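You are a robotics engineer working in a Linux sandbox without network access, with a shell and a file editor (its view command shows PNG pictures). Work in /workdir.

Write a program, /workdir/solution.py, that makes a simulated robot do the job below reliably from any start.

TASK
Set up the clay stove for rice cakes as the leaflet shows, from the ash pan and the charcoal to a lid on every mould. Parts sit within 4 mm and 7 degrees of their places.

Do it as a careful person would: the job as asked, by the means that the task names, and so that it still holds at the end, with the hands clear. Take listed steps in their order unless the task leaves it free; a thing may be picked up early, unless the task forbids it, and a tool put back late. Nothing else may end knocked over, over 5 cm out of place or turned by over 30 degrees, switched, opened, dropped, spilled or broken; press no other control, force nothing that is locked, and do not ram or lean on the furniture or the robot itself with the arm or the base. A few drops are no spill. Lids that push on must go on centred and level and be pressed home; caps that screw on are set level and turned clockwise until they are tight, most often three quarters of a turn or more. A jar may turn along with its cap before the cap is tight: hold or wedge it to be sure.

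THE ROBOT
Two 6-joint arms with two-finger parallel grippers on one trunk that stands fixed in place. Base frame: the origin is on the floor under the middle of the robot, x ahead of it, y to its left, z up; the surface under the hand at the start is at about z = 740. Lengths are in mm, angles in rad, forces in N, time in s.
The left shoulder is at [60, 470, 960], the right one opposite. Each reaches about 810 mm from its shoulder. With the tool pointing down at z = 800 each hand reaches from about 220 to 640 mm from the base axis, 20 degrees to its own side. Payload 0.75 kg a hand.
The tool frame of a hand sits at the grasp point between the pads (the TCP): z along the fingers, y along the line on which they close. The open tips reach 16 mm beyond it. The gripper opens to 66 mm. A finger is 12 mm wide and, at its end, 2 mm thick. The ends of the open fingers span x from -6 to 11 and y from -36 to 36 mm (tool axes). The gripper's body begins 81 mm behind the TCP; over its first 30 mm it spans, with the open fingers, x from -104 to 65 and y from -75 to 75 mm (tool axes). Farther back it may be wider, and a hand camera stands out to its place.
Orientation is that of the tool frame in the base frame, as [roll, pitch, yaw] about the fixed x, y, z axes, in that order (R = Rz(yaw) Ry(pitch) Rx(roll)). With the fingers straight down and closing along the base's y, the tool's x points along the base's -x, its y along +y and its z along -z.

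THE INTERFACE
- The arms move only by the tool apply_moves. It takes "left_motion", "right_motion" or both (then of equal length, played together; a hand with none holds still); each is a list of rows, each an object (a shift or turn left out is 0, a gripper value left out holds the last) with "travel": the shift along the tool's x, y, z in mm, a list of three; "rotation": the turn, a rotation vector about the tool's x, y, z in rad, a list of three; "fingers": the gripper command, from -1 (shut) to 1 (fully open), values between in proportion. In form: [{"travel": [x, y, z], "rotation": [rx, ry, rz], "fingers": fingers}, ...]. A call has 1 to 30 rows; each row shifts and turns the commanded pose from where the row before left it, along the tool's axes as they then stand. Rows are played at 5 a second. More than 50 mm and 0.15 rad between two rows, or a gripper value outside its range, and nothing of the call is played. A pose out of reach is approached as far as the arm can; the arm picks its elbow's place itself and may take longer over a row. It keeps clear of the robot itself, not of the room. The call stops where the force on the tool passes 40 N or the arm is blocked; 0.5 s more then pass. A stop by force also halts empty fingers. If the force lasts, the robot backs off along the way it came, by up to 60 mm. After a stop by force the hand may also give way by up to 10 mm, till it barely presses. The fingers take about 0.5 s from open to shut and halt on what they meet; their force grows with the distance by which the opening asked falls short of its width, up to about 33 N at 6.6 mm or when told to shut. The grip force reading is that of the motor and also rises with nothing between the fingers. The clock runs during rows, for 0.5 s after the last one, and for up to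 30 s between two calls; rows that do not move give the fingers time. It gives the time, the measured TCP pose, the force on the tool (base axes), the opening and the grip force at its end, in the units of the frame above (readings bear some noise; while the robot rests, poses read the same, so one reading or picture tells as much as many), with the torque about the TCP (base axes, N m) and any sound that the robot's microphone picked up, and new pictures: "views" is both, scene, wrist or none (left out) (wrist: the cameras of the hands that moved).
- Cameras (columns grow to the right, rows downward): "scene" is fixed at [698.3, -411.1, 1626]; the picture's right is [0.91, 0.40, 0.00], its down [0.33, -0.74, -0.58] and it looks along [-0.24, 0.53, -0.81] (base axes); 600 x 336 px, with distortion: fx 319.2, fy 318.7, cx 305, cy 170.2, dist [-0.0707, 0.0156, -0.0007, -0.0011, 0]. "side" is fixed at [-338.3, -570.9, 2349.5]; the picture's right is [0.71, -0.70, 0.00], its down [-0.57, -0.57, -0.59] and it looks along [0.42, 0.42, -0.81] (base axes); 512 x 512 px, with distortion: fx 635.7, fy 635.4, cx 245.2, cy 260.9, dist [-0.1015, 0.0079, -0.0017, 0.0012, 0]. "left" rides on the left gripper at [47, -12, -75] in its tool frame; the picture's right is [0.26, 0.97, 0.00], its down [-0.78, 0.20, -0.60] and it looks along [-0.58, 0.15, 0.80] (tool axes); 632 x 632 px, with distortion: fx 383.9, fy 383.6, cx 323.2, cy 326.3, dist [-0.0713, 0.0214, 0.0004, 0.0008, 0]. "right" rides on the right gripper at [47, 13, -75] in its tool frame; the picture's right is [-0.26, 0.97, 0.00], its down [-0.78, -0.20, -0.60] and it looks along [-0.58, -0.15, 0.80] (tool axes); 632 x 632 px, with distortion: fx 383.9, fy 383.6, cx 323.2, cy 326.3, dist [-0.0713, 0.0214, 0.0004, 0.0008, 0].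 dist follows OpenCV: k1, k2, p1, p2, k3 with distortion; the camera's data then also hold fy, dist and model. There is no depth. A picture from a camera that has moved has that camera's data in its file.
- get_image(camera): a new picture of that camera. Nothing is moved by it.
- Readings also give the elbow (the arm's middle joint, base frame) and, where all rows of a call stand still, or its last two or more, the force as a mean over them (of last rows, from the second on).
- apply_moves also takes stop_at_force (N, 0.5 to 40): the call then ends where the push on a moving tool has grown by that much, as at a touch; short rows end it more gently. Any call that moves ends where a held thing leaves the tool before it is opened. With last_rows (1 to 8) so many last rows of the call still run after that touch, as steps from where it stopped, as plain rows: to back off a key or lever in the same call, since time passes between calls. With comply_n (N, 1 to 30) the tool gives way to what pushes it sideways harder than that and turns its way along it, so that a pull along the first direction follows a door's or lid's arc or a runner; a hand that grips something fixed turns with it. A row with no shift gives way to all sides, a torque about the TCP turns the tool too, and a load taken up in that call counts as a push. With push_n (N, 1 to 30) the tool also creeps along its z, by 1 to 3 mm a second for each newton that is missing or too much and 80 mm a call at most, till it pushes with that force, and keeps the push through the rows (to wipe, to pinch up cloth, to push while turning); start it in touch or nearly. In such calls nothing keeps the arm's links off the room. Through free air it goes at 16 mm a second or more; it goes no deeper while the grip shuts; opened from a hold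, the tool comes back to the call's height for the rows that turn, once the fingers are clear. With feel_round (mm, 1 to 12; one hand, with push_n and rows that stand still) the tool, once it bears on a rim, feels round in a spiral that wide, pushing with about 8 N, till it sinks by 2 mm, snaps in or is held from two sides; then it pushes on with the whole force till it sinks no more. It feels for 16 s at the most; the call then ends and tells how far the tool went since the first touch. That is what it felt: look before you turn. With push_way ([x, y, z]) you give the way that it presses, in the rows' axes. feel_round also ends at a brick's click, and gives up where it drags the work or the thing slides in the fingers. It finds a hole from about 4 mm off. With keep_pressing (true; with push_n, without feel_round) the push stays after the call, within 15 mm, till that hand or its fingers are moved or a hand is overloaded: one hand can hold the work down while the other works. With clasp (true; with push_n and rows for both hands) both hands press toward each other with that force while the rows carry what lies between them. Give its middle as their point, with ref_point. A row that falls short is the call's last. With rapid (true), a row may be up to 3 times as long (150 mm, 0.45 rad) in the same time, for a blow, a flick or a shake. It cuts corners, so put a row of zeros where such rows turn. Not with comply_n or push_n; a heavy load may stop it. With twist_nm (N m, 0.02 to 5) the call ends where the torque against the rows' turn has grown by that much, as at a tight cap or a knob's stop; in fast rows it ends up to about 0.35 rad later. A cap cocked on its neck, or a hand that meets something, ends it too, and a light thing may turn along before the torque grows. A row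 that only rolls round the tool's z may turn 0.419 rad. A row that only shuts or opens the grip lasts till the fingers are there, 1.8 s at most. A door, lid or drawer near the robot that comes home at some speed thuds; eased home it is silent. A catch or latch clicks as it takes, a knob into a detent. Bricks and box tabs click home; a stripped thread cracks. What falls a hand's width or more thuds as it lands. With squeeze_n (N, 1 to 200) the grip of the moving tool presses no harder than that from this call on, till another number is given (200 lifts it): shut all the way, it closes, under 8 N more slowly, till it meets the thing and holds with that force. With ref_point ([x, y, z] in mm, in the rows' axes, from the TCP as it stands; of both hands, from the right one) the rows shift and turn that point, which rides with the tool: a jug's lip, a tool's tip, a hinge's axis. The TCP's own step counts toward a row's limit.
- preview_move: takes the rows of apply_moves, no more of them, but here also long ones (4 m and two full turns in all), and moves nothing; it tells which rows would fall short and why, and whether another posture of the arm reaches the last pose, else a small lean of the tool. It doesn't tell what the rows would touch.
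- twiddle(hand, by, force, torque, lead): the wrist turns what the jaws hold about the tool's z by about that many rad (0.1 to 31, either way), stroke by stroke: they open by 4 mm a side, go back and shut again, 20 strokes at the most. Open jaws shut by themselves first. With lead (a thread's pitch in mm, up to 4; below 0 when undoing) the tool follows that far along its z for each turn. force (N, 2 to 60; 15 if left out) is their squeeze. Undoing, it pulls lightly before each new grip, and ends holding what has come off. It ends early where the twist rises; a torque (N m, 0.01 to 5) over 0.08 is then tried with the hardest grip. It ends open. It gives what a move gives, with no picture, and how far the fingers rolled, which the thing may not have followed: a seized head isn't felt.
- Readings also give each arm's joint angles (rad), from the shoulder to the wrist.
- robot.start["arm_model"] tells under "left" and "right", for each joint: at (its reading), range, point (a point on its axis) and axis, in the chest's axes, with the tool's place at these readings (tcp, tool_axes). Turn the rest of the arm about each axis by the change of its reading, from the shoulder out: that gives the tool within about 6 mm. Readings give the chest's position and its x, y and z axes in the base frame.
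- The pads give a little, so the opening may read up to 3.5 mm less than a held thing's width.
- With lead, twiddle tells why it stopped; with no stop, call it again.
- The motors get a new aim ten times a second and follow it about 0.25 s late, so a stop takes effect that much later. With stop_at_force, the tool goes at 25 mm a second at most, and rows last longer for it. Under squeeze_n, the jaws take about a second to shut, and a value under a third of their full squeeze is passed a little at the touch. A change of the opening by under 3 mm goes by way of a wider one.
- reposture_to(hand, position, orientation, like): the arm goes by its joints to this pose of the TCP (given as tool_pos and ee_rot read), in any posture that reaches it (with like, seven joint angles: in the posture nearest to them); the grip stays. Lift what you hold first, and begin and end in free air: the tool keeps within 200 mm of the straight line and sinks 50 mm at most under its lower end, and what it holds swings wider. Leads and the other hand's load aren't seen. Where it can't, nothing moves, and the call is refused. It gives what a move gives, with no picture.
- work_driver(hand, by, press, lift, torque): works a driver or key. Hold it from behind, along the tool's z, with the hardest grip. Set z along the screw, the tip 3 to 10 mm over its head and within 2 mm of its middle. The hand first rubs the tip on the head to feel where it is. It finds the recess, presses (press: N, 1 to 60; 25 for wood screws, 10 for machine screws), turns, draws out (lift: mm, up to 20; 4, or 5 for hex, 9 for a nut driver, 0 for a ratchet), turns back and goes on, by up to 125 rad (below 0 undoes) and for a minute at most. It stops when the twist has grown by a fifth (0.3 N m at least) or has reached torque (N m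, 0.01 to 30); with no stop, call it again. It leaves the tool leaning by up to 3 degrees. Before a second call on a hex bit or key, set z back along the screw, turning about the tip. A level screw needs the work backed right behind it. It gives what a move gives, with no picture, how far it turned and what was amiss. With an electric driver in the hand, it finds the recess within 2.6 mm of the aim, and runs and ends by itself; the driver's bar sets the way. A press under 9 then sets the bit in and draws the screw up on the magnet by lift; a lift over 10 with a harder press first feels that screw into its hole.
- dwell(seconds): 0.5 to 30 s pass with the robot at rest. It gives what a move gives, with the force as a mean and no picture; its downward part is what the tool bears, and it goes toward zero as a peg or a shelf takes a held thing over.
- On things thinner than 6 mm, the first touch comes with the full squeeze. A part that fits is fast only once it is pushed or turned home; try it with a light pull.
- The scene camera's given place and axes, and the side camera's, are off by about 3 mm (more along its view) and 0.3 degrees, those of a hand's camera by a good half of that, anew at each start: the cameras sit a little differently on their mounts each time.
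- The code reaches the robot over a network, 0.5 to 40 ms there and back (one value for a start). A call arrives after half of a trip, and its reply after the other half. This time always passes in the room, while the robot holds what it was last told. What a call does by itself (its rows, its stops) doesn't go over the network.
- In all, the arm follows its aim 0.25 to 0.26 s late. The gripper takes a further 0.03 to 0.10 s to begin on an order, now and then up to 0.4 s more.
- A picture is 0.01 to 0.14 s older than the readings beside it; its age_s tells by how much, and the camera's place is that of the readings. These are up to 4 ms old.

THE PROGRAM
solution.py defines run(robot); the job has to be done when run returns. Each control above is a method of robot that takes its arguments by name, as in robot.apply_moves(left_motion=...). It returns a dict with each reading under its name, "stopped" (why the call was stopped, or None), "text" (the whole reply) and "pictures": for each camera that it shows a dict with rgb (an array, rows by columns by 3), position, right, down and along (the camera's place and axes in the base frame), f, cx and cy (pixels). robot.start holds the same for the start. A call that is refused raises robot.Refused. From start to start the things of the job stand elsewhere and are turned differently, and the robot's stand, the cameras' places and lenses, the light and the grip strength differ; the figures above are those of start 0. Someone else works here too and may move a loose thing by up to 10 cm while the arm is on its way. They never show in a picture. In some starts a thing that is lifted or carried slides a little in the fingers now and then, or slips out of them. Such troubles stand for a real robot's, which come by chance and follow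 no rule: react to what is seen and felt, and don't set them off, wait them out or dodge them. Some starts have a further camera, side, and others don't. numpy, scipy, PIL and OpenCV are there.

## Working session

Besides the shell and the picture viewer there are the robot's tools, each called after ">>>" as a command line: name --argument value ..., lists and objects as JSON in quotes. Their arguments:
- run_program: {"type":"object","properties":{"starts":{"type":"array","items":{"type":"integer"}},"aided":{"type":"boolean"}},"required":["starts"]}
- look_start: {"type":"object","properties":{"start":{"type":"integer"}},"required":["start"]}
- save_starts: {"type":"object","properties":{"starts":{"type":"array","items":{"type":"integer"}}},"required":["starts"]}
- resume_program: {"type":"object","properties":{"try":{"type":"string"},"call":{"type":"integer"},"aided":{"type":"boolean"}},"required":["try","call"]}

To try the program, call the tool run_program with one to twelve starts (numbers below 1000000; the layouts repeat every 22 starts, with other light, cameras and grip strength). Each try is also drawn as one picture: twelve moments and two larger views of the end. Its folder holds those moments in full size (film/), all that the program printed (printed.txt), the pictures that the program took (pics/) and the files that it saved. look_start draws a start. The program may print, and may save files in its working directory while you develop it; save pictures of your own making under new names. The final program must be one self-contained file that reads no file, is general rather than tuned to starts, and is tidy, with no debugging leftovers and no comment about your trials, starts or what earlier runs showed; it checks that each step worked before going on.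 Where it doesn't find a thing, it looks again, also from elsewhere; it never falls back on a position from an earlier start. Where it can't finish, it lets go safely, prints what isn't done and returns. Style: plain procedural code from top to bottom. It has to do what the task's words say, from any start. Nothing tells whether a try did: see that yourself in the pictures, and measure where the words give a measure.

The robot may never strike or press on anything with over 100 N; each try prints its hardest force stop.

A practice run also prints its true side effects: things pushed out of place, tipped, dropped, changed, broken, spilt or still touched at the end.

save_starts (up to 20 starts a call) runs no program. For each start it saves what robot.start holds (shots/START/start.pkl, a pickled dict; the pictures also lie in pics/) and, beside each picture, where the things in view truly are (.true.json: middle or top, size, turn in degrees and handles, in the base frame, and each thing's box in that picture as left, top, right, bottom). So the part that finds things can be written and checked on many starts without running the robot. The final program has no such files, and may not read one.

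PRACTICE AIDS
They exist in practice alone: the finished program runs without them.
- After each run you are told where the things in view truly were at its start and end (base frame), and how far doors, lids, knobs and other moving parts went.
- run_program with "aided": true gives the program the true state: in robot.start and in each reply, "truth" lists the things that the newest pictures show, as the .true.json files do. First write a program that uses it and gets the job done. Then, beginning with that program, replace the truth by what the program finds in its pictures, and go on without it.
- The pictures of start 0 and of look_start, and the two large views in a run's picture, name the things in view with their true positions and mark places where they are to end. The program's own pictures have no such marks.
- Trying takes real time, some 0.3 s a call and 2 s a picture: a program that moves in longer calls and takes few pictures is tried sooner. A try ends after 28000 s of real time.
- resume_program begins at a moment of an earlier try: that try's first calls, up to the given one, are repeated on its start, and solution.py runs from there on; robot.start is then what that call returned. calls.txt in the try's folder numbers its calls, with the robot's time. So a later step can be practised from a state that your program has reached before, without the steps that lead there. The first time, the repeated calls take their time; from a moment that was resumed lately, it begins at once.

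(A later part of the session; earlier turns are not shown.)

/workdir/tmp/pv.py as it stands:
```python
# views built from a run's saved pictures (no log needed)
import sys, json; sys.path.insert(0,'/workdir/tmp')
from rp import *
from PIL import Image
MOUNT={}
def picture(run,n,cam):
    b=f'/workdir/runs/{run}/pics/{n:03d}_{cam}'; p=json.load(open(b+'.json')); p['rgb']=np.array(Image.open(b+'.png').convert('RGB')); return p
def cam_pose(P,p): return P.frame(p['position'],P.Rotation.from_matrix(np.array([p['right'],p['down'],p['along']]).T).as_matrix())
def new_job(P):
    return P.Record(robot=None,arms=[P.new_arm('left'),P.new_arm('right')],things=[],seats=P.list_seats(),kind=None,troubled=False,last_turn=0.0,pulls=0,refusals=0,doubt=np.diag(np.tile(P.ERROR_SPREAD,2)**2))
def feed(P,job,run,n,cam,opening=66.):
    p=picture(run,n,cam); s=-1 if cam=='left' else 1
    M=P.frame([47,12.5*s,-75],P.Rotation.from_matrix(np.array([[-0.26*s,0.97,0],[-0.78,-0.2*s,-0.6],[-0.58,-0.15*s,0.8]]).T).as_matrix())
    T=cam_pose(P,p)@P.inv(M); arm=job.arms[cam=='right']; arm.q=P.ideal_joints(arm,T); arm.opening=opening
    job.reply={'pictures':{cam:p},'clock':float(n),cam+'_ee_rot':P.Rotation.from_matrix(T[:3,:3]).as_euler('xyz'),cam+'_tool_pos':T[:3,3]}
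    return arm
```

```bash
cd /workdir && sed -n 1,380p src/p2_vision.py
```

```text
# ---------------------------------------------------------------- shapes

# Picture layers in which edges are sought: redness, paleness and blackness.
CLAY, LIGHT, BLACK = range(3)
FAR, ALL, NEAR = -1, 0, 1


def arc(layer, radius, height, inside=1, side=ALL, centre=(0, 0), count=48):
    """Edge points on a circle, as rows of place, direction, facing and layer.

    The layer is higher to the left of the direction. A point shows where it faces the camera.
    """
    out = np.array([way(a) for a in (np.arange(count) + 0.5) * 2 * np.pi / count])
    facing = out * side if side else np.tile(UP, (count, 1))
    return np.c_[radius * out + [*centre, height], inside * np.cross(UP, out), facing, np.full(count, layer)]


def bar(layer, start, end, count, facing=UP):
    places = np.linspace(start, end, count)
    direction = (places[-1] - places[0]) / norm(places[-1] - places[0])
    return np.c_[places, np.tile([*direction, *facing, layer], (count, 1))]


def both_sides(edge, axis):
    flip = np.where(np.arange(3) == axis, -1, 1)
    return np.r_[edge, edge * np.r_[flip, -flip, flip, 1]]


def clear_of_lugs(edge):
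    return edge[np.abs(edge[:, 1]) > 21]


def hole_arcs(layer, radius, height, side):
    return np.vstack([arc(layer, radius, height, -1, side, hole[:2], 20) for hole in HOLES])


def outline(*edges):
    """Edges in one table, with their number in a last column."""
    return np.vstack([np.c_[edge, np.full(len(edge), i)] for i, edge in enumerate(edges)])


def block(xs, ys, zs):
    return np.array([(x, y, z) for x in xs for y in ys for z in zs], float)


def drum(x, y, radius, heights):
    return np.array([radius * way(a) + [x, y, z] for z in heights for a in np.arange(24) * np.pi / 12])


# Each part is described from the middle of its underside. The stove's opening faces -y, its
# notches and the plate's lugs lie on x, and the pan's handle points along -y.
HOLES = [np.zeros(3)] + [67.8 * way((30 + 60 * i) * DEG) for i in range(6)]
NOTCHES = both_sides(both_sides(bar(CLAY, (116, 18, 120.6), (124, 18, 120.6), 5), 0), 1)
JAMBS = both_sides(bar(CLAY, (36.5, -105.4, 33), (36.5, -105.4, 11), 14, (0, -1, 0)), 0)
LINTEL = arc(CLAY, 111, 34.5, 1, NEAR, count=144)[101:115]
PAN_ENDS = [bar(LIGHT, (-28, 74.2, 20.8), (28, 74.2, 20.8), 12), bar(LIGHT, (30, -37.9, 31.5), (-30, -37.9, 31.5), 12),
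            both_sides(bar(CLAY, (6.8, -73, 23), (6.8, -48, 23), 7, (-1, 0, 0)), 0),
            both_sides(bar(CLAY, (6.3, -73, 9), (6.3, -48, 9), 7, (1, 0, 0)), 0),
            bar(CLAY, (-4, -77.4, 10.5), (4, -77.4, 10.5), 5, (0, -1, 0))]
BASKET_TOP = [arc(LIGHT, 52.7, 32, -1), arc(LIGHT, 8.6, 56.5, count=16)]
EDGES = {
    'stove': outline(clear_of_lugs(arc(CLAY, 126.7, 119.4, 1, FAR, count=120)),
                     clear_of_lugs(arc(CLAY, 114.6, 120.8, -1, NEAR, count=96)),
                     clear_of_lugs(arc(CLAY, 114.1, 111.9, -1, FAR, count=96)),
                     arc(CLAY, 122.5, 82.5, -1, NEAR, count=72), arc(CLAY, 124.8, 95.2, 1, NEAR, count=72),
                     arc(CLAY, 108.6, 0, 1, NEAR), NOTCHES, JAMBS, LINTEL),
    'pan': outline(both_sides(bar(LIGHT, (32, 70, 23), (32, -30, 23), 18), 0), *PAN_ENDS),
    'basket': outline(arc(BLACK, 53.6, 0, 1, NEAR), arc(LIGHT, 54.8, 32.2, 1, NEAR), *BASKET_TOP),
    'plate': outline(clear_of_lugs(arc(CLAY, 111.7, 10.6, 1, FAR, count=64)),
                     clear_of_lugs(arc(CLAY, 111.5, 0.4, 1, NEAR, count=64)),
                     hole_arcs(CLAY, 24.2, 10.6, NEAR), hole_arcs(CLAY, 24.4, 0.9, FAR),
                     both_sides(both_sides(bar(CLAY, (125, 14.8, 10.7), (114, 14.8, 10.7), 5, (0, -1, 0)), 0), 1),
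                     both_sides(both_sides(bar(CLAY, (125, 14.3, 0.5), (114, 14.3, 0.5), 5, (0, 1, 0)), 0), 1)),
    'mould': outline(arc(CLAY, 24.4, 22.5, -1, NEAR), arc(CLAY, 28.7, 22, 1, FAR), arc(CLAY, 28.3, 13.5, 1, NEAR)),
    'lid': outline(arc(CLAY, 28.9, 8.6, 1, FAR), arc(CLAY, 28.9, 6, 1, NEAR)),
}
EDGES_AT_STOVE = {
    'pan': outline(both_sides(bar(CLAY, (35.1, 74, 23.6), (35.1, 20, 23.6), 14), 0),
                   bar(CLAY, (-30, 77, 22.3), (30, 77, 22.3), 14),
                   both_sides(bar(CLAY, (41.6, -38, 30), (41.6, -38, 8), 7, (0, -1, 0)), 0), *PAN_ENDS),
    'basket': outline(arc(LIGHT, 54.8, 32.2), *BASKET_TOP),
    'plate': outline(hole_arcs(LIGHT, 24.15, 10.9, NEAR), hole_arcs(LIGHT, 24.35, 11, FAR)),
    'lid': outline(arc(LIGHT, 28.9, 9)),
}

# Upright rings that fill each part: middle x and y, inner and outer radius, bottom and top.
SOLIDS = {
    'stove': [(0, 0, 0, 107, 0, 8), (0, 0, 0, 109.5, 8, 45), (0, 0, 88, 114, 45, 62), (0, 0, 96, 120, 62, 82),
              (0, 0, 101, 123, 82, 110), (0, 0, 115, 125.5, 110, 118)],
    'pan': [(0, 45, 0, 46, 0, 23), (0, -8, 0, 48, 0, 30), (0, -60, 0, 16, 0, 23)],
    'basket': [(0, 0, 0, 55, 0, 32), (0, 0, 0, 9, 32, 56)],
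    'plate': [(0, 0, 0, 111.5, 0, 10.5), (113, 0, 0, 17, 0, 10.5), (-113, 0, 0, 17, 0, 10.5)],
    'mould': [(0, 0, 0, 28, 12.5, 22.5), (0, 0, 0, 21, 0, 12.5)],
    'lid': [(0, 0, 0, 29, 6, 9), (0, 0, 0, 21, 0, 13), (0, 0, 0, 9, 13, 34)],
    'overturned mould': [(0, 0, 0, 28.5, 0, 10), (0, 0, 0, 23, 10, 22.5)],
    'overturned lid': [(0, 0, 0, 29, 0, 46)],
    'all lids': [(0, 0, 0, 96, 118, 140), (0, 0, 0, 76, 140, 161)],
}

# A mould that has fallen may lie base up, and a lid on its rim and knob. Such a part is described from the
# table below the middle of its rim, the lid's knob toward x. These convex pieces make up its outline.
OVERTURNED = {
    'overturned mould': [drum(0, 0, 28.6, (0.3, 10)), np.r_[drum(0, 0, 22, (10, 18)), drum(0, 0, 19.5, [21.5])]],
    'overturned lid': [carried(frame(23.3 * UP, rot_y(130 * DEG)), piece - 7.5 * UP) for piece in (
        drum(0, 0, 21.8, (0, 6)), np.r_[drum(0, 0, 29.1, (6, 9)), drum(0, 0, 12, [15.5])], drum(0, 0, 6.5, (14, 26)), drum(0, 0, 9, (24, 33.5)))],
}

# Convex pieces that cover each part.
HULLS = {kind: [drum(x, y, outer, heights) for x, y, _, outer, *heights in SOLIDS[kind]] for kind in SOLIDS}
HULLS['pan'] = [block((-35, 0, 35), (-10, 20, 50, 77), (0, 22)), block((-42, -20, 20, 42), (-39, -36), (0, 32)),
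                block((-35, 35), (-36, -10), (23,)), block((-6, 6), (-78, -60, -39), (8, 23))]
HULLS.update(OVERTURNED)
RADIUS = {'stove': 126.5, 'pan': 80.0, 'basket': 55.0, 'plate': 127.0, 'mould': 28.0, 'lid': 29.0} | dict.fromkeys(OVERTURNED, 29.0)
MASS = {'stove': 0.0, 'pan': 0.15, 'basket': 0.2, 'plate': 0.6, 'mould': 0.03, 'lid': 0.03} | dict.fromkeys(OVERTURNED, 0.03)
COUNT = {'stove': 1, 'plate': 1, 'basket': 1, 'pan': 1, 'mould': 7, 'lid': 7}

# The middle of the pads' working ends, in the tool's frame.
PAD = np.array([3.0, 0.0, 11.0])


def sort_of(kind):
    """The kind of a part once it stands upright."""
    return kind.split()[-1]


def finger_edges(opening):
    half = opening / 2
    return outline(both_sides(bar(BLACK, (-3.2, half + 0.4, 10.9), (-18.5, half + 4.6, -31.3), 14), 1),
                   both_sides(bar(BLACK, (13.1, half + 11.8, -8.7), (8.5, half + 3.6, 12.5), 12), 1),
                   both_sides(bar(BLACK, (5.0, half, 15.6), (0.8, half, 15.6), 6), 1))


def finger_corners(opening, side):
    corners = np.array([(-2, -0.3, 16), (8.3, -0.3, 16), (8.3, 2.7, 16), (14, 13, -10), (-11, 2.2, -10),
                        (-23, 5.4, -43), (-29, 7, -58), (25, 5, -43), (23, 26, -40), (-40, 45, -55), (-45, 90, -62)])
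    return (corners + [0, opening / 2, 0]) * [1, side, 1]


def solids_of(things):
    """The upright rings that fill these parts. Those of a part that leans are the taller for it."""
    rings = []
    for thing in things:
        pose = place(thing)
        for x, y, inner, outer, low, high in SOLIDS[thing.kind]:
            ends = carried(pose, [(x, y, low), (x, y, high)])
            sway = max(outer * norm(pose[:2, 2]) - 2, 0)
            rings.append([*ends[0, :2], inner, outer, ends[:, 2].min() - sway, ends[:, 2].max() + sway])
    return np.array(rings).reshape(-1, 6)


def hidden_by(rings, points, eye):
    """Which points the rings hide from the eye."""
    run = (eye - points)[:, None]
    rise = np.copysign(np.maximum(np.abs(run[..., 2]), 1), run[..., 2])
    low, high = np.sort([(rings[:, i] - points[:, 2:]) / rise for i in (4, 5)], 0)
    low, high = np.maximum(low, np.minimum(1.5 / np.abs(rise), 0.04)), np.minimum(high, 1)
    start, run = points[:, None, :2] - rings[:, :2], run[..., :2]
    closest = np.clip(-(start * run).sum(2) / ((run * run).sum(2) + 1e-9), low, high)
    near, first, last = (norm(start + run * share[..., None], axis=2) for share in (closest, low, high))
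    return ((high > low) & (near < rings[:, 3] + 0.7) & (np.maximum(first, last) > rings[:, 2])).any(1)


# ---------------------------------------------------------------- pictures

def project(view, points):
    lens = view.lens
    depth = np.maximum(points[..., 2], 1)
    x, y = points[..., 0] / depth, points[..., 1] / depth
    k1, k2, p1, p2 = lens['dist'][:4]
    r2 = np.minimum(x * x + y * y, 3)
    gain = 1 + k1 * r2 + k2 * r2 * r2
    return np.stack([lens['f'] * (x * gain + 2 * p1 * x * y + p2 * (r2 + 2 * x * x)) + lens['cx'],
                     lens['fy'] * (y * gain + p1 * (r2 + 2 * y * y) + 2 * p2 * x * y) + lens['cy']], -1)


def sample(image, pixels):
    pixels = pixels.astype(np.float32)
    return cv2.remap(image, pixels[..., 0], pixels[..., 1], cv2.INTER_LINEAR)


def shadow(view, points):
    """The pixels that a convex thing covers, given its points in the camera's frame."""
    hull = cv2.convexHull(np.clip(project(view, points), -3000, 3000).astype(np.int32))
    return cv2.fillConvexPoly(np.zeros_like(view.free), hull, 1)


def blank_out(view, pixels):
    view.free &= 1 - cv2.dilate(pixels, cv2.getStructuringElement(cv2.MORPH_ELLIPSE, (9, 9)))


def take_view(job, arm):
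    """The hand camera's last picture, white balanced and split into layers."""
    picture = job.reply['pictures'][arm.name]
    rgb = cv2.GaussianBlur(picture['rgb'].astype(np.float32), (0, 0), 0.7)
    pixels = rgb[:len(rgb) * 2 // 3:4, ::4].reshape(-1, 3)
    plain = pixels[(pixels.min(1) > 80) & (pixels.max(1) < 1.6 * pixels.min(1))]
    if len(plain) > 0.1 * len(pixels):
        arm.white = np.median(plain, 0)
    rgb *= 170 / arm.white
    red = rgb[..., 0]
    view = Record(arm=arm, time=job.reply['clock'], lens=picture, rgb=rgb)
    view.layers = np.dstack([red - rgb[..., 2], rgb[..., 1:].mean(2), -np.minimum(red, 110)])
    view.slopes = [cv2.GaussianBlur(cv2.Sobel(view.layers, -1, 1 - i, i, scale=1 / 8), (0, 0), 1.2) for i in (0, 1)]
    view.free = np.pad(np.ones((red.shape[0] - 10, red.shape[1] - 10), np.uint8), 5)
    if arm.mount is None:
        axes = Rotation.from_matrix(np.array([picture['right'], picture['down'], picture['along']]).T)
        arm.mount = inv(read_pose(job, arm)) @ frame(picture['position'], axes.as_matrix())
    if not arm.mount_known and arm.opening > 60:
        found = fit(view, finger_edges(arm.opening), inv(arm.mount), np.diag([1.5] * 3 + [0.2 * DEG] * 3) ** 2, 3.5)
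        if found.support > 0.8:
            arm.mount, arm.mount_known = inv(found.pose), True
    for side in (-1, 1):
        blank_out(view, shadow(view, carried(inv(arm.mount), finger_corners(arm.opening, side))))
    return view


def colours_at(view, points):
    """How much of each colour the picture has at a grid of points in the camera's frame."""
    pixels = project(view, points)
    red, green, blue = np.moveaxis(sample(view.rgb, pixels), 2, 0)
    clay = np.clip(((red - blue) / (red + 15) - 0.25) / 0.2, 0, 1)
    return {'clay': clay, 'bright': clay * np.clip((red - blue - 65) / 40, 0, 1),
            'tan': clay * np.clip((green - 42) / 20, 0, 1), 'black': np.clip((65 - red) / 20, 0, 1) * (1 - clay),
            'pale': clay * np.clip((green / (red + 1) - 0.52) / 0.06, 0, 1),
            'steel': np.clip((blue - red) / (red + 15) / 0.05, 0, 1),
            'free': (sample(view.free, pixels) * (points[..., 2] > 20)).astype(np.float32)}


def camera(arm):
    return tool(arm) @ arm.mount


def in_sight(view, edges, pose):
    """Which edge points face the camera and fall on the free part of the picture."""
    toward = inv(pose)[:3, 3] - edges[:, :3]
    points = carried(pose, edges[:, :3])
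    facing = (toward * edges[:, 6:9]).sum(1) > 0
    return facing & (points[:, 2] > 20) & (sample(view.free, project(view, points)[None])[0] > 0)


def edge_marks(view, edges, pose):
    """Pixels of the edge points, their uphill normals, and how a step of the part moves them."""
    points = carried(pose, edges[:, :3])
    pixels = project(view, points)
    moves = np.stack([(project(view, points + 0.1 * axis) - pixels) / 0.1 for axis in pose[:3, :3].T], 1)
    along = (moves * edges[:, 3:6, None]).sum(1)
    normals = along[:, ::-1] * [1, -1] / (norm(along, axis=1)[:, None] + 1e-9)
    pull = (moves * normals[:, None]).sum(2)
    return pixels, normals, np.c_[pull, np.cross(edges[:, :3], pull)]


def pick_layer(values, edges):
    return values[np.arange(len(edges)), ..., edges[:, 9].astype(int)]


def seek_edges(view, edges, pixels, normals, reach):
    """Distance along each normal to the best edge, and how steep that edge is."""
    steps = np.arange(-np.ceil(reach) - 2, np.ceil(reach) + 3)
    profile = pick_layer(sample(view.layers, pixels[:, None] + steps[:, None] * normals[:, None]), edges)
    slope = (profile[:, 2:] - profile[:, :-2]) / 2
    before, here, after = slope[:, :-2], slope[:, 1:-1], slope[:, 2:]
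    peaks = np.where((here >= before) & (here > after), here, 0)
    best = np.arange(len(edges)), (np.sqrt(np.maximum(peaks, 0)) * np.exp(-(steps[2:-2] / reach) ** 2)).argmax(1)
    fine = (before - after)[best] / np.minimum(2 * (before - 2 * here + after)[best], -1e-6)
    return steps[2:-2][best[1]] + np.clip(fine, -1, 1), peaks[best]


def best_shift(view, edges, pixels, normals, reach):
    """The shift in the picture that lays the edge points on the most edges."""
    steps = np.linspace(-reach, reach, 2 * int(min(reach / 1.5, 14)) + 1)
    shifts = np.stack(np.meshgrid(steps, steps), -1).reshape(-1, 2)
    moved = pixels[:, None] + shifts
    slope = sum(pick_layer(sample(view.slopes[i], moved), edges) * normals[:, i:i + 1] for i in (0, 1))
    return shifts[(np.tanh(slope / 8).mean(0) - 0.08 * (norm(shifts, axis=1) / reach) ** 2).argmax()]


def fit(view, edges, guess, doubt, slack):
    """Fits edges to the picture, from a pose in the camera's frame that may be some mm off.

    Gives the pose, the step that leads there from the guess, the doubt that is left, and the
    share of the edge points that lie on an edge of the picture.
    """
    groups = np.eye(int(edges[:, 10].max()) + 1)[edges[:, 10].astype(int)]
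    pixels, normals, pulls = edge_marks(view, edges, guess)
    scale = view.lens['f'] / np.median(carried(guess, edges[:, :3])[:, 2])
    reach = np.clip(slack * scale, 3, 45)
    offsets = normals @ best_shift(view, edges, pixels, normals, reach)
    prior = np.zeros((6 + groups.shape[1],) * 2)
    prior[:6, :6] = inv(doubt)
    prior[6:, 6:] = np.eye(groups.shape[1]) / (0.3 ** 2 + (0.2 * scale) ** 2)
    step = np.linalg.solve(pulls.T @ pulls / 4 + prior[:6, :6], pulls.T @ offsets / 4)
    close = max(1.2, 0.45 * scale)
    for share in (0.6, 0.4, 0.25, 0.15, 0, 0):
        width = max(reach * share, 2.2 * close)
        pixels, normals, pulls = edge_marks(view, edges, guess @ nudge(step))
        offsets, steepness = seek_edges(view, edges, pixels, normals, width)
        terms, wanted, rest = np.c_[pulls, groups], offsets + pulls @ step, offsets
        for _ in range(3):
            weights = np.clip((steepness - 1.5) / 4, 0, 1) / (1 + (rest / (0.4 * width)) ** 2) ** 2 / (0.25 * width) ** 2
            knowledge = terms.T * weights @ terms + prior
            solution = np.linalg.solve(knowledge, terms.T * weights @ wanted)
            rest = wanted - terms @ solution
        step = solution[:6]
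    on_edge = (steepness > 2.5) & (np.abs(wanted - pulls @ step) < 1.5 * close) & (np.abs(rest) < close)
    return Record(pose=guess @ nudge(step), step=step, doubt=inv(knowledge)[:6, :6], support=on_edge.mean(),
                  surprise=step @ prior[:6, :6] @ step, edges=edges, on_edge=on_edge)


# ---------------------------------------------------------------- the map

# One Kalman filter holds the errors of both arms and six numbers for each part at rest.
# A part that has been put into the stove has its pose relative to the stove.
ON_TABLE = np.array([1, 1, 0.2, 0.15 * DEG, 0.15 * DEG, 1])
IN_HAND = np.array([1.5, 0.7, 1.5, 1.5 * DEG, 3 * DEG, 1.5 * DEG])
ENOUGH_SUPPORT = {'stove': 0.55, 'pan': 0.6, 'basket': 0.5, 'plate': 0.6, 'mould': 0.62, 'lid': 0.62} | dict.fromkeys(OVERTURNED, 0.72)


def place(thing):
    return place(thing.base) @ thing.pose if thing.base else thing.pose


def spot(thing):
    return place(thing)[:3, 3]


def parts(job, kind):
    return [thing for thing in job.things if thing.kind == kind]


def akin(job, kind):
    return [thing for thing in job.things if sort_of(thing.kind) == sort_of(kind)]


def stove_of(job):
    return parts(job, 'stove')[0]


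def slots(job, thing):
    return 2 * ERRORS + 6 * [other is thing for other in job.things].index(True) + np.arange(6)


def arm_slots(job, arm):
    return ERRORS * (arm is job.arms[1]) + np.arange(ERRORS)


def remember(job, kind, pose, spread, base=None, sightings=0):
    thing = Record(kind=kind, mass=MASS[kind], pose=pose, base=base, sightings=sightings, misses=0, seen=None,
                   seated=False, covered=False, lugs=np.zeros(3))
    job.things.append(thing)
    job.doubt = np.pad(job.doubt, (0, 6))
    job.doubt[-6:, -6:] = np.diag(np.square(spread))
    return thing


def forget(job, thing):
    gone = slots(job, thing)
    job.doubt = np.delete(np.delete(job.doubt, gone, 0), gone, 1)
    job.things = [other for other in job.things if other is not thing]


def loosen(job, thing, shift, turn):
    own = slots(job, thing)[[0, 1, 5]]
    job.doubt[own, own] += np.square([shift, shift, turn])


def let_calibration_age(job, arm):
    """The local part of the calibration fades with the way gone since the last look."""
    gone = step_of(inv(arm.looked_from) @ tool(arm))
    keep = np.exp(-0.05 - norm(gone[:3]) / 200 - norm(gone[3:]))
    local = arm_slots(job, arm)[-6:]
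    arm.errors[-6:] *= keep
    job.doubt[local] *= keep
    job.doubt[:, local] *= keep
    job.doubt[local, local] += (1 - keep ** 2) * ERROR_SPREAD[-6:] ** 2
    arm.looked_from = tool(arm)


def error_effects(arm):
```

```bash
cd /workdir && sed -n 380,740p src/p2_vision.py
```

```text
def error_effects(arm):
    """How each calibration number moves the tool, in its own axes."""
    weight, back = torques(arm, arm.q), inv(tool(arm))
    changes = np.diag(0.01 * ERROR_SPREAD)
    return np.array([step_of(back @ true_pose(arm, arm.q, arm.errors + change, weight)) for change in changes]).T / changes.sum(0)


def silhouette(view, pieces, pose):
    """The edge points round convex pieces at a pose in the camera's frame."""
    flat = [project(view, carried(pose, piece)).astype(np.float32) for piece in pieces]
    rounds = [cv2.convexHull(pixels, clockwise=True, returnPoints=False)[:, 0] for pixels in flat]
    edges = []
    for piece, order in zip(pieces, rounds):
        others = [pixels[around] for pixels, around in zip(flat, rounds) if around is not order]
        sides = zip(piece[order], piece[np.roll(order, -1)])
        edge = np.vstack([bar(CLAY, a, b, int(norm(b - a) / 3.5) + 3, inv(pose)[:3, 3])[1:-1] for a, b in sides])
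        pixels = project(view, carried(pose, edge[:, :3]))
        edges.append(edge[[all(cv2.pointPolygonTest(other, tuple(pixel), True) < -1 for other in others) for pixel in pixels]])
    return outline(*edges)


def edges_at(job, view, kind, pose):
    """The edges that a part shows at this pose, against the table or against the stove."""
    if kind in OVERTURNED:
        return silhouette(view, OVERTURNED[kind], inv(camera(view.arm)) @ pose)
    for stove in parts(job, 'stove') if kind in EDGES_AT_STOVE else ():
        x, y, z = carried(inv(stove.pose), pose[:3, 3])
        if z > 3 and (np.hypot(x, y) < 130 or (kind == 'pan' and abs(x) < 12 and -225 < y < 0)):
            return EDGES_AT_STOVE[kind]
    return EDGES[kind]


def visible_edges(job, view, thing, pose):
    """The part's edge points that the view should show, and the share that they make up."""
    eye, edges = camera(view.arm), edges_at(job, view, thing.kind, pose)
    facing = ((carried(inv(pose), eye[:3, 3]) - edges[:, :3]) * edges[:, 6:9]).sum(1) > 0
    edges = edges[in_sight(view, edges, inv(eye) @ pose)]
    if len(edges):
        others = [other for other in job.things if other.sightings and (other is not thing or thing.kind == 'stove')]
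        edges = edges[~hidden_by(solids_of(others), carried(pose, edges[:, :3]), eye[:3, 3])]
    return edges, len(edges) / max(facing.sum(), 1)


def mistaken(view, thing, pose):
    """Whether the colour in the middle speaks against what fits. A mould is dark inside and red beneath, a lid is pale."""
    colours = colours_at(view, carried(pose, drum(0, 0, 13, [7 if thing.kind == 'lid' else 22]))[None])
    filled, pale = (((colours[name] - 0.7) * colours['free']).sum() > 1 for name in ('tan', 'pale'))
    if thing.base:
        return thing.kind == 'lid' and not filled
    return {'mould': filled, 'overturned mould': pale or not filled}.get(thing.kind, False)


def turn_on_map(job, thing, angle):
    own, back = slots(job, thing), adjoint(frame(0, rot_z(-angle)))
    thing.pose = thing.pose @ frame(0, rot_z(angle))
    job.doubt[own] = back @ job.doubt[own]
    job.doubt[:, own] = job.doubt[:, own] @ back.T


def check_lugs(job, view, plate):
    """The plate's holes repeat every 60 degrees, so only its lugs tell its turn. Gathers signs of them and corrects the map."""
    eye, rings = camera(view.arm), solids_of([other for other in job.things if other is not plate and other.sightings])
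    for i in range(6):
        spots = [(104, 0), (119, 0), (118, -24), (118, 24)]
        points = carried(place(plate) @ frame(0, rot_z(i * 60 * DEG)), np.vstack([drum(x, y, 3, [10.5]) for x, y in spots]))
        seen_from = carried(inv(eye), points).reshape(4, -1, 3)
        if colours_at(view, seen_from)['free'].all() and not hidden_by(rings, points, eye[:3, 3]).any():
            body, *outside = sample(view.rgb, project(view, seen_from)).mean(1)
            lug, left, right = np.exp(-(norm(outside - body, axis=1) / (0.35 * norm(body))) ** 4)
            plate.lugs[i % 3] += lug * (2 - max(left, right)) - 1
    best = plate.lugs.argmax()
    log('  lugs', np.round(plate.lugs, 1))
    if plate.lugs[best] > max(plate.lugs[0] + 1.2, 0.5):
        turn_on_map(job, plate, best * 60 * DEG)
        plate.lugs = np.roll(plate.lugs, -best)


def sight(job, view, thing, slack=None):
    """Fits a known part in the view and lets the filter learn from it.

    Gives True if it is there, False if it is not, and None if the view cannot tell.
    """
    if thing.kind == 'stove' and thing.sightings and job.doubt.diagonal()[slots(job, thing)[5]] > (3 * DEG) ** 2:
        turned = turned_to_fit(view, 'stove', thing.pose, 30)
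        if turned is None:
            return None
        thing.pose = turned
    arm, pose = view.arm, place(thing)
    edges, share = visible_edges(job, view, thing, pose)
    guess = inv(camera(arm)) @ pose
    if len(edges) < 16 or norm(guess[:3, 3]) > 520 + 1.5 * RADIUS[thing.kind]:
        return None
    effect = np.zeros((6, len(job.doubt)))
    effect[:, slots(job, thing)] = np.eye(6)
    if thing.base:
        effect[:, slots(job, thing.base)] = adjoint(inv(thing.pose))
    effect[:, arm_slots(job, arm)] = -adjoint(inv(pose) @ tool(arm)) @ view.effects
    doubt = effect @ job.doubt @ effect.T + np.diag([0.25, 0.25, 0.3] + [0.3 / RADIUS[thing.kind]] * 3) ** 2
    slack = slack or 1.5 + 2.5 * np.sqrt(np.linalg.eigvalsh(doubt[:3, :3]).max())
    glimpse = share < 0.25
    if glimpse and (slack > 13 or not thing.sightings):
        return None
    found = fit(view, edges, guess, doubt, slack)
    if found.support < ENOUGH_SUPPORT[thing.kind] + 0.12 * glimpse or found.surprise > 30 or mistaken(view, thing, found.pose):
        return False if share > 0.55 else None
    gain = job.doubt @ effect.T @ inv(doubt)
    change = gain @ found.step
    job.doubt -= gain @ (doubt - found.doubt - np.diag(0.03 * found.step) ** 2) @ gain.T
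    job.doubt = (job.doubt + job.doubt.T) / 2
    for each in job.arms:
        each.errors += change[arm_slots(job, each)]
    for other, step in zip(job.things, change[2 * ERRORS:].reshape(-1, 6)):
        other.pose = other.pose @ nudge(step)
    thing.sightings, thing.misses, thing.seen, thing.found = thing.sightings + 1, 0, view.time, found
    if thing.seated:
        thing.base.misses = 0
    elif thing.kind == 'plate':
        check_lugs(job, view, thing)
    return True


def sight_known(job, view):
    """Sights every known part, the large and near ones first, and marks those that are gone."""
    eye = camera(view.arm)[:3, 3]
    for thing in sorted(job.things, key=lambda other: norm(spot(other) - eye) / RADIUS[other.kind]):
        if not thing.covered and sight(job, view, thing) is False and not thing.seated:
            kept = job.doubt.copy()
            loosen(job, thing, 8, 5 * DEG)
            if not sight(job, view, thing):
                job.doubt = kept
                thing.misses += 1


# ---------------------------------------------------------------- finding parts

CELL = 3.2

# How high above the table each part sits in the stove.
LEVEL = {'basket': 43.8, 'plate': 111.9, 'mould': 110.1, 'lid': 127.0}
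PAN_HOME = frame([0, -75.5, 7.7])
PAN_NOSE = np.array([0.0, 77.0, 0.0])


def band(inner, outer):
    return lambda x, y: (np.hypot(x, y) >= inner) & (np.hypot(x, y) < outer)


def box(half, near, far):
    return lambda x, y: (np.abs(x) < half) & (y > near) & (y < far)


def hole_patches(x, y):
    return np.any([np.hypot(x - hole[0], y - hole[1]) < 17 for hole in HOLES], 0)


# Seen from above at a height, over a range of turns, a part shows these colours in these patches.
LOOKS = {
    'stove': (120, [0], [('bright', 1, band(113, 125)), ('bright', -0.7, band(85, 106)), ('clay', -0.3, band(132, 144))]),
    'plate': (8, range(0, 60, 10), [('clay', 1, band(94, 106)), ('clay', -0.6, hole_patches), ('clay', -0.6, band(118, 128))]),
    'basket': (26, [0], [('black', 1, band(0, 50)), ('black', -1, band(64, 76))]),
    'pan': (17, range(0, 360, 10), [('steel', 0.6, box(30, -34, 72)), ('clay', 0.7, box(5, -73, -46)),
                                    ('clay', -0.7, lambda x, y: box(24, -88, -30)(x, y) & ~box(11, -82, -38)(x, y)),
                                    ('steel', -0.5, lambda x, y: box(58, -40, 98)(x, y) & ~box(46, -40, 86)(x, y))]),
    'mould': (19, [0], [('clay', 1, band(0, 25)), ('tan', -1, band(0, 19)), ('clay', -1, band(34, 41))]),
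    'lid': (10, [0], [('tan', 1, band(0, 25)), ('clay', -1, band(34, 41))]),
    'overturned mould': (14, [0], [('clay', 0.5, band(0, 25)), ('tan', 0.5, band(0, 15)), ('clay', -0.8, band(34, 41))]),
    'overturned lid': (20, [0], [('pale', 1, band(0, 25)), ('pale', -1, band(34, 41))]),
}

# The pan's thin walls mislead a fit that starts askew, and an overturned lid's colours do not tell its turn.
FIRST_TURNS = {'pan': (0, 4, -4, 8, -8), 'overturned lid': range(0, 360, 12)}


def candidates(view, kind):
    """Poses on the table at which the view has the colours of that kind of part, the likeliest first."""
    height, turns, patches = LOOKS[kind]
    eye = camera(view.arm)
    grid = np.dstack(np.meshgrid(np.arange(90, 900, CELL), eye[1, 3] + np.arange(-520, 520, CELL), [TABLE + height]))
    colours = colours_at(view, carried(inv(eye), grid))
    size = int((RADIUS[kind] + 24) / CELL)
    xs, ys = np.meshgrid(*[np.arange(-size, size + 1) * CELL] * 2)
    scores = np.zeros((len(turns),) + grid.shape[:2], np.float32)
    for score, turn in zip(scores, np.array(turns) * DEG):
        for colour, weight, inside in patches:
            mask = inside(xs * np.cos(turn) + ys * np.sin(turn), ys * np.cos(turn) - xs * np.sin(turn))
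            kernel = (mask / mask.sum()).astype(np.float32)
            shown = cv2.filter2D(colours['free'], -1, kernel, borderType=cv2.BORDER_CONSTANT)
            total = cv2.filter2D(colours[colour] * colours['free'], -1, kernel, borderType=cv2.BORDER_CONSTANT)
            score += np.where(shown > 0.55, weight * total / np.maximum(shown, 0.55), -1)
    best = scores.max(0)
    peaks = np.argwhere((best == cv2.dilate(best, np.ones((size, size)))) & (best > 0.42))
    peaks = sorted(map(tuple, peaks), key=lambda peak: -best[peak])[:3 * COUNT[sort_of(kind)]]
    return [frame([*grid[peak][:2], TABLE], rot_z(turns[scores[:, peak[0], peak[1]].argmax()] * DEG)) for peak in peaks]


def match(view, edges, pose):
    """How well these edges lie on the picture's, from 0 to 1."""
    shown = edges[in_sight(view, edges, pose)]
    if len(shown) < len(edges) / 4:
        return 0
    offsets, steepness = seek_edges(view, shown, *edge_marks(view, shown, pose)[:2], 2.5)
    return (np.tanh(steepness / 8) * np.exp(-(offsets / 2.5) ** 2)).sum() / max(len(shown), len(edges) / 2)


def turned_to_fit(view, kind, pose, degrees):
    """The pose of the stove or the plate, turned by up to so many degrees to fit its notches or lugs. None if they do not show."""
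    guess, edges = inv(camera(view.arm)) @ pose, EDGES[kind]
    rims = edges[(edges[:, 10] < 2) & in_sight(view, edges, guess)]
    if len(rims) < 25:
        return None
    centred = fit(view, rims, guess, np.diag([15, 15, 15, 0.07, 0.07, 1e-3]) ** 2, 14).pose
    keys = NOTCHES if kind == 'stove' else edges[edges[:, 10] >= 2]
    score, turn = max((match(view, keys, centred @ frame(0, rot_z(a))), a) for a in np.arange(-degrees, degrees, 0.75) * DEG)
    return pose @ frame(0, rot_z(turn)) if score > 0.3 else None


def best_fitted(job, view, kind, pose):
    """The pose near this one at which the part's edges fit best, or None if too few of them show."""
    eye, fits = camera(view.arm), []
    for turned in (upright(pose, turn * DEG) for turn in FIRST_TURNS[kind]):
        edges = edges_at(job, view, kind, turned)
        edges = edges[in_sight(view, edges, inv(eye) @ turned)]
        if len(edges) >= 16:
            fits.append(fit(view, edges, inv(eye) @ turned, np.diag([8, 8, 6, 0.03, 0.03, 0.03]) ** 2, 10))
    return on_table(eye @ max(fits, key=lambda found: found.support).pose) if fits else None


def edge_grain(image):
    """For each pixel, the edge's direction as a doubled angle, so that it does not matter which side is the darker."""
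    dx, dy = (cv2.Sobel(image, -1, 1 - i, i, scale=1 / 8) for i in (0, 1))
    return np.dstack([(dx * dx - dy * dy).sum(2), (2 * dx * dy).sum(2)]) / ((dx * dx + dy * dy).sum(2, keepdims=True) + 6 ** 2)


def plate_pattern(turn):
    """The edge grain of the plate from above."""
    steps = np.arange(-42, 43) * CELL
    points = carried(frame(0, rot_z(-turn)), np.dstack(np.meshgrid(steps, steps, [0])))
    x, y = np.abs(points[..., 0]), np.abs(points[..., 1])
    holes = norm(points[:, :, None] - np.array(HOLES), axis=3).min(2) - 24.2
    depth = np.minimum(holes, np.maximum(111.5 - np.hypot(x, y), np.minimum(127 - x, 14.5 - y)))
    return edge_grain(np.dstack([8 * np.tanh(depth / 4)] * 2).astype(np.float32))


def fallen_plate(view, stove):
    """The pose, relative to the stove, of a plate that lies on its rim or leans against it. None if there is none."""
    planes = [(frame(120 * UP), 40)]
    for lean in np.array([27, 36, 45]) * DEG:
        foot = frame([126.5 + min(120 / np.tan(lean), 223 * np.cos(lean)), 0, 0], rot_y(lean))
        planes += [(frame(0, rot_z(turn)) @ foot @ frame([-111.5, 0, 0]), 10) for turn in ROUND]
    patterns, options = [(plate_pattern(turn), turn) for turn in np.arange(0, 180, 4) * DEG], []
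    for plane, cells in planes:
        seen_from, steps = inv(camera(view.arm)) @ stove.pose @ plane, np.arange(-42 - cells, 43 + cells) * CELL
        if seen_from[2, 3] > 100 and -seen_from[:3, 2] @ seen_from[:3, 3] > 0.5 * norm(seen_from[:3, 3]):
            pixels = project(view, carried(seen_from, np.dstack(np.meshgrid(steps, steps, [10.5]))))
            grain = edge_grain(sample(view.layers[..., :2], pixels)) * sample(view.free, pixels)[..., None]
            for pattern, turn in patterns:
                _, score, _, (x, y) = cv2.minMaxLoc(cv2.matchTemplate(grain, pattern, cv2.TM_CCORR))
                options.append((score / norm(pattern, axis=2).sum(), plane @ frame([steps[x + 42], steps[y + 42], 0], rot_z(turn))))
    score, pose = max(options, key=lambda option: option[0], default=(0, None))
    return pose if score > 0.4 else None


def leaflet_gap(arm, points):
    """How far the points are from the leaflet, which leans back behind the stove and to the left of it."""
    x, y, z = points.T
    return np.maximum(arm.leaflet[0] + 0.3 * (z - TABLE) - x, arm.leaflet[1] - y).min()


def guesses(job, view, kind):
    """Where a lacking part may be: pose, base, spread and slack.

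    The leaflet's drawings do not count. The pan may stick in the doorway, and a part that was dropped may lie on the stove.
    """
    stove = next((thing for thing in parts(job, 'stove') if thing.seen == view.time and kind == job.kind), None)
    if stove and kind == 'pan':
        seen_from = inv(camera(view.arm)) @ stove.pose
        depths = [shifted(PAN_HOME, [0, -out, 0]) for out in range(0, 112, 2)]
        yield max(depths, key=lambda pose: match(view, EDGES_AT_STOVE[kind], seen_from @ pose)), stove, [1.5, 4, 2, 0.04, 0.02, 0.02], 5
    for pose in candidates(view, kind):
        points = carried(pose, [(0, 0, 0), PAN_NOSE] if kind == 'pan' else [(0, 0, 0)])
        near = [other for other in job.things
                if norm((points - spot(other))[:, :2], axis=1).min() < 0.7 * max(RADIUS[other.kind], RADIUS[kind])]
        if leaflet_gap(view.arm, pose[None, :3, 3]) > 0 and all(other.misses or (kind == 'stove' and other.base) for other in near):
            if kind in ('stove', 'plate'):
                pose = turned_to_fit(view, kind, pose, 90)
            elif kind in FIRST_TURNS:
                pose = best_fitted(job, view, kind, pose)
            if pose is not None:
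                yield pose, None, ON_TABLE * [150, 150, 1, 1, 1, 0.2], 5 + 0.06 * RADIUS[kind]
    if kind == job.kind == 'plate':
        pose = fallen_plate(view, stove_of(job))
        if pose is not None:
            yield pose, stove_of(job), [8, 8, 8, 0.08, 0.08, 0.06], 8
    for point in block(*[np.arange(-96, 97, 32)] * 2, [LEVEL[kind]]) if stove and kind in ('basket', 'mould', 'lid') else ():
        to_eye = camera(view.arm)[:3, 3] - carried(stove.pose, point)
        if norm(point[:2]) + RADIUS[kind] < 140 and to_eye[2] > 0.6 * norm(to_eye):
            yield frame(point), stove, [20, 20, 6, 0.12, 0.12, 0.1], 18


def discover(job, view, kind):
    """Adds the parts of a kind that the view shows and the map lacks."""
    for pose, base, spread, slack in guesses(job, view, kind):
        known = [other for other in akin(job, kind) if not other.misses]
        if kind not in lacking(job):
            return
        thing = remember(job, kind, pose, spread, base)
        if not sight(job, view, thing, slack) or any(norm(spot(other) - spot(thing)) < RADIUS[kind] for other in known):
            forget(job, thing)
            continue
        old = min((other for other in akin(job, kind) if other.misses), key=lambda other: norm(spot(other) - spot(thing)), default=None)
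        if old:
            if kind == 'stove' and thing.pose[:3, 0] @ old.pose[:3, 0] < 0:
                turn_on_map(job, thing, np.pi)
            for other in job.things:
                other.base = thing if other.base is old else other.base
            forget(job, old)


def lacking(job):
    """The kinds of which the map has fewer parts than the job. Once the work has begun, they may lie overturned."""
    known = [sort_of(thing.kind) for thing in job.things + [arm.held for arm in job.arms] if thing and not thing.misses]
    return [kind for kind in (LOOKS if job.kind else COUNT) if known.count(sort_of(kind)) < COUNT[sort_of(kind)]]


def sight_held(job, view):
    """Fits the held part, which may have slid or swung in the fingers, and blanks it out of the view."""
    arm, kind = view.arm, view.arm.held.kind
    edges, fits = edges_at(job, view, kind, tool(arm) @ arm.grasp), []
    into_part = adjoint(inv(arm.grasp) @ frame(PAD))
    for give, swung in [(1, 0)] + [(2.5, angle * DEG) for angle in (0, 5, -5, 10, -10, 16, -16, 24, -24)]:
        guess = inv(arm.mount) @ frame(PAD, rot_y(swung)) @ frame(-PAD) @ arm.grasp
        shown = edges[in_sight(view, edges, guess)]
        if len(shown) > 12 and not any(found.support > 0.85 for _, found in fits):
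            found = fit(view, shown, guess, into_part @ np.diag(IN_HAND * give) ** 2 @ into_part.T, 3.0 * give)
            if found.support > ENOUGH_SUPPORT[kind] and found.surprise < 30:
                fits.append((found.support - 0.04 * give - 0.55 * norm(step_of(inv(arm.grasp) @ arm.mount @ found.pose)[3:]), found))
    arm.held.seen = view.time if fits else None
    if fits:
        arm.held.found = max(fits, key=lambda option: option[0])[1]
        arm.grasp = arm.mount @ arm.held.found.pose
    pose = inv(arm.mount) @ arm.grasp
    covered = np.max([shadow(view, carried(pose, hull)) for hull in HULLS[kind]], 0)
    for x, y, _ in HOLES if kind == 'plate' else ():
        covered &= 1 - np.min([shadow(view, carried(pose, drum(x, y, 24, [z]))) for z in (0, 10.5)], 0)
    blank_out(view, covered)


def look(job, arm, seek=False):
    """Works the hand camera's last picture into the map."""
    let_calibration_age(job, arm)
    view = arm.view = take_view(job, arm)
    view.effects = error_effects(arm)
    if arm.held:
        sight_held(job, view)
    sight_known(job, view)
    for kind in lacking(job):
        if seek or any(thing.misses for thing in akin(job, kind)):
            discover(job, view, kind)
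    return view
```

```bash
cd /workdir && ls runs/032_start149; grep -n "" runs/032_start149/dev.txt | sed -n '/^[0-9]*:3[5-9][0-9] /,$p' | cut -c1-220 | head -90; cat tmp/t149.py; cat tmp/rp.py | head -60
```

```text
calls.txt
dev.txt
film
film.png
log.pkl
pics
printed.txt
solution.py
states.pkl
195:351   down [0.5 0.5 1. ] tips 24.7
196:354   sits lid [ 0.9 -0.6  0.1] astray 1.9 lean 0.2 turn 0.0 L t18 [st88 mo100 mo94 mo97 mo91 li92 li91 li100] S1.00
197:354 state [('lid', [352, 167, 757], 130), ('lid', [322, 285, 757], 130)] map [('overturned lid', [323, 276, 740]), ('overturned lid', [356, 160, 740])]
198:356 take R t40 [] lid [ 378 -160  740] S1.00 clock 626
199:358   sink -0.4
200:360   hold R t40 [-0.6 -0.1 -0.  -0.2  0.3  0.3] S1.00 op 17.1 []
201:365 INJECTED lid [('lid', [352, 167, 757], 130), ('lid', [424, 138, 757], 130), ('lid', [322, 285, 757], 130)]
202:366 state [('lid', [352, 167, 757], 130), ('lid', [424, 138, 757], 130), ('lid', [322, 285, 757], 130)] map [('overturned lid', [323, 276, 740]), ('overturned lid', [356, 160, 740]), ('overturned lid', [417, 141, 740
203:368 take L t32 [] lid [727 237 740] S0.90 clock 655
204:370   sink -1.8
205:373   hold L t31 [ 1.4  0.1  1.7  0.  -0.9  0.1] S0.89 op 16.6 []
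206:374   hold L t31 [ 1.3  0.1  0.9  0.4 -4.   0.1] S0.81 op 16.6 [st84 mo97 mo100 mo95 li85]
207:375   hold L t28 [ 1.1  0.   1.   0.4 -4.   0.1] S0.86 op 16.6 [st91 mo100 mo100 mo92 li93]
208:381   down [ 0.4 -0.5  0.2] tips 23.3
209:384   sits lid [-0.  -1.  -0.5] astray 0.9 lean 0.5 turn 0.0 L t28 [st86 mo100 mo97 mo94 mo75 li89 li88 li89 li91] S0.92
210:384 state [('lid', [352, 167, 757], 130), ('lid', [424, 138, 757], 130), ('lid', [322, 285, 757], 130)] map [('overturned lid', [323, 276, 740]), ('overturned lid', [356, 160, 740]), ('overturned lid', [417, 141, 740
211:385 take L t36 [] overturned lid [324 276 740] S1.00 clock 684
212:391 !! the left arm was stopped: stopped in row 3 (left hand): the force on the tool passed its limit at 51 N (the readings are from after the stop); the commanded pose is now the measured one
213:394 state [('lid', [352, 167, 757], 130), ('lid', [424, 138, 757], 130), ('lid', [322, 285, 757], 130)] map [('overturned lid', [324, 276, 740]), ('overturned lid', [356, 160, 740]), ('overturned lid', [417, 141, 740
214:396 take L t37 [] overturned lid [323 276 740] S1.00 clock 696
215:400 !! the left arm was stopped: stopped in row 1 (left hand): the force on the tool passed its limit at 40 N (the readings are from after the stop); the commanded pose is now the measured one
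216:403 state [('lid', [352, 167, 757], 130), ('lid', [424, 138, 757], 130), ('lid', [322, 285, 757], 130)] map [('overturned lid', [323, 276, 740]), ('overturned lid', [356, 160, 740]), ('overturned lid', [417, 141, 740
217:405 take L t39 [] overturned lid [323 276 740] S1.00 clock 707
218:409 !! the left arm was stopped: stopped in row 1 (left hand): the force on the tool passed its limit at 40 N (the readings are from after the stop); the commanded pose is now the measured one
219:412 state [('lid', [352, 167, 757], 130), ('lid', [424, 138, 757], 130), ('lid', [322, 285, 757], 130)] map [('overturned lid', [323, 276, 740]), ('overturned lid', [356, 160, 740]), ('overturned lid', [417, 141, 740
220:414 take L t39 [] overturned lid [324 276 740] S0.92 clock 721
221:415 !! the left arm was stopped: stopped in row 3 (left hand): the force on the tool passed its limit at 40 N (the readings are from after the stop); the commanded pose is now the measured one
222:418 state [('lid', [352, 167, 757], 130), ('lid', [424, 138, 757], 130), ('lid', [322, 285, 757], 130)] map [('overturned lid', [324, 276, 740]), ('overturned lid', [356, 160, 740]), ('overturned lid', [417, 141, 740
223:420 take L t39 [] overturned lid [324 276 740] S0.99 clock 729
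224:421 !! the left arm was stopped: stopped in row 2 (left hand): the force on the tool passed its limit at 40 N (the readings are from after the stop); the commanded pose is now the measured one
225:424 state [('lid', [352, 167, 757], 130), ('lid', [424, 138, 757], 130), ('lid', [322, 285, 757], 130)] map [('overturned lid', [324, 276, 740]), ('overturned lid', [356, 160, 740]), ('overturned lid', [417, 141, 740
226:426 take L t39 [] overturned lid [324 276 740] S0.98 clock 736
227:427 !! the left arm was stopped: stopped in row 2 (left hand): the force on the tool passed its limit at 40 N (the readings are from after the stop); the commanded pose is now the measured one
228:430 state [('lid', [352, 167, 757], 130), ('lid', [424, 138, 757], 130), ('lid', [322, 285, 757], 130)] map [('overturned lid', [324, 276, 740]), ('overturned lid', [356, 160, 740]), ('overturned lid', [417, 141, 740
229:432 take L t40 [] overturned lid [324 276 740] S0.99 clock 743
230:433 !! the left arm was stopped: stopped in row 3 (left hand): the force on the tool passed its limit at 40 N (the readings are from after the stop); the commanded pose is now the measured one
231:436 state [('lid', [352, 167, 757], 130), ('lid', [424, 138, 757], 130), ('lid', [322, 285, 757], 130)] map [('overturned lid', [324, 276, 740]), ('overturned lid', [356, 160, 740]), ('overturned lid', [417, 141, 740
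232:438 take L t40 [] overturned lid [323 276 740] S0.99 clock 751
233:439 !! the left arm was stopped: stopped in row 3 (left hand): the force on the tool passed its limit at 42 N (the readings are from after the stop); the commanded pose is now the measured one
234:442 state [('lid', [352, 167, 757], 130), ('lid', [424, 138, 757], 130), ('lid', [322, 285, 757], 130)] map [('overturned lid', [323, 276, 740]), ('overturned lid', [356, 160, 740]), ('overturned lid', [417, 141, 740
235:444 take L t40 [] overturned lid [323 276 740] S1.00 clock 758
236:445 !! the left arm was stopped: stopped in row 3 (left hand): the force on the tool passed its limit at 42 N (the readings are from after the stop); the commanded pose is now the measured one
237:448 state [('lid', [352, 167, 757], 130), ('lid', [424, 138, 757], 130), ('lid', [322, 285, 757], 130)] map [('overturned lid', [323, 276, 740]), ('overturned lid', [356, 160, 740]), ('overturned lid', [417, 141, 740
238:450 take L t40 [] overturned lid [323 276 740] S0.99 clock 765
239:453   sink 0.6
240:455   hold L t39 [ 0.4  0.5 -0.5  0.7 -0.2  0.8] S1.00 op 55.0 []
241:457   hold L t64 [ 0.4  0.5 -0.5  0.7 -0.2  0.8] S1.00 op 55.0 []
242:458   tip [ 8.3  8.1 -3.8]
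243:464 !! Not done: 3 lid
from pv import *
P=program(); L=load('032_start149',False); job=new_job(P)
for i in range(384,428):
    n,kw,r=L[i]; P.note(job,r); a=job.arms[0]
    print(i,n[:5],len(kw.get('left_motion',[])),np.array(r['left_tool_pos']),'F',np.array(r['left_force']),'op',r['left_opening'],'q',a.q,'STOP' if r['stopped'] else '')
# replays a run's log through its own solution.py (or the current sources with -n), drawing overlays for the given calls
import sys; sys.path.insert(0,'/workdir/tmp')
from ld import *
import traceback, types
np.set_printoptions(precision=2,suppress=True,linewidth=190)
class Done(BaseException): pass
def program(run=None):
    src=open(f'/workdir/runs/{run}/solution.py').read().split('# ---- development only')[0] if run else ''.join(open(f).read() for f in sorted(glob.glob('/workdir/src/p[0-9]*.py'))+['/workdir/src/devlog.py'])
    path='/workdir/tmp/prog_r.py'; open(path,'w').write(src); P=types.ModuleType('P'); exec(compile(src,path,'exec'),P.__dict__); return P
def draw(P,job,view,zoom=2,gamma=.7):
    im=np.clip(view.rgb,0,255); im=(255*(im/255)**gamma); im[view.free==0]=im[view.free==0]*.85+[0,0,25]; im=cv2.resize(im.astype(np.uint8),None,fx=zoom,fy=zoom,interpolation=cv2.INTER_CUBIC)
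    def pts(px,cols):
        for p,c in zip(np.clip(px,-1000,2000),cols): cv2.circle(im,(int((p[0]*zoom+(zoom-1)/2)*16),int((p[1]*zoom+(zoom-1)/2)*16)),26,c,-1,cv2.LINE_AA,4)
    a=view.arm
    for t in job.things+([a.held] if a.held else []):
        if (t.seen is view or t.seen==getattr(view,"time",-1)): pts(P.project(view,P.carried(t.found.pose,t.found.edges[:,:3])),[(0,255,0) if o else (255,0,255) for o in t.found.on_edge])
        elif t is a.held: e=P.EDGES[t.kind]; pts(P.project(view,P.carried(P.inv(a.mount)@a.grasp,e[:,:3])),[(255,255,0)]*len(e))
        else:
            e,_=P.visible_edges(job,view,t,P.place(t))
            if len(e): pts(P.project(view,P.carried(P.inv(P.camera(a))@P.place(t),e[:,:3])),[(0,200,255)]*len(e))
    return im[::-1,::-1].copy()
class Replay:
    class Refused(Exception): pass
    def __init__(s,log,last): s.log=log; s.start=log[0][2]; s.i=0; s.last=last
    def __getattr__(s,name):
        def call(**kw):
            s.i+=1
            if s.i>=len(s.log) or s.i>s.last: raise Done()
            if s.log[s.i][0]!=name: print('call',s.i,'differs',name,s.log[s.i][0]); raise Done()
            return s.log[s.i][2]
        return call
def unpickle(b):
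    import io
    class U(pickle.Unpickler):
        def persistent_load(s,p): return None
    return U(io.BytesIO(b)).load()
def replay(run,hook=None,last=10**6,new=False,quiet=False,P=None):
    P=P or program(None if new else run); R=Replay(load(run),10**6); R.pic=0; look=P.look
    def hooked(job,arm,*a,**k):
        v=look(job,arm,*a,**k); R.job=job
        R.pic=R.i
        if hook: hook(P,R.pic,job,v)
        if R.pic>=last: raise Done()
        return v
    P.look=hooked
    P._emit=(lambda *w:None) if quiet else (lambda *w:print(R.i,*w))
    try:
        if R.start['clock']>1:
            job=unpickle(pickle.load(open(f'/workdir/runs/{run}/states.pkl','rb'))[0]); job.robot=R; P.note(job,R.start); P.set_up(job)
        else: P.run(R)
    except Done: pass
    except Exception: print(''.join(traceback.format_exc().splitlines(True)[-4:]))
    return P,R
if __name__=='__main__':
    want=[int(a) for a in sys.argv[2:] if a.isdigit()]; ims=[]; crop=[a for a in sys.argv if a.startswith('crop=')]
    def hook(P,i,job,v):
        if i in want:
            im=draw(P,job,v)
            if crop: x,y,z=[2*int(a) for a in crop[0][5:].split(',')]; im=cv2.resize(im[y:y+z,x:x+z],(1264,1264),interpolation=cv2.INTER_CUBIC)
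            cv2.putText(im,str(i),(20,60),0,2,(255,255,0),4); ims.append(im)
```

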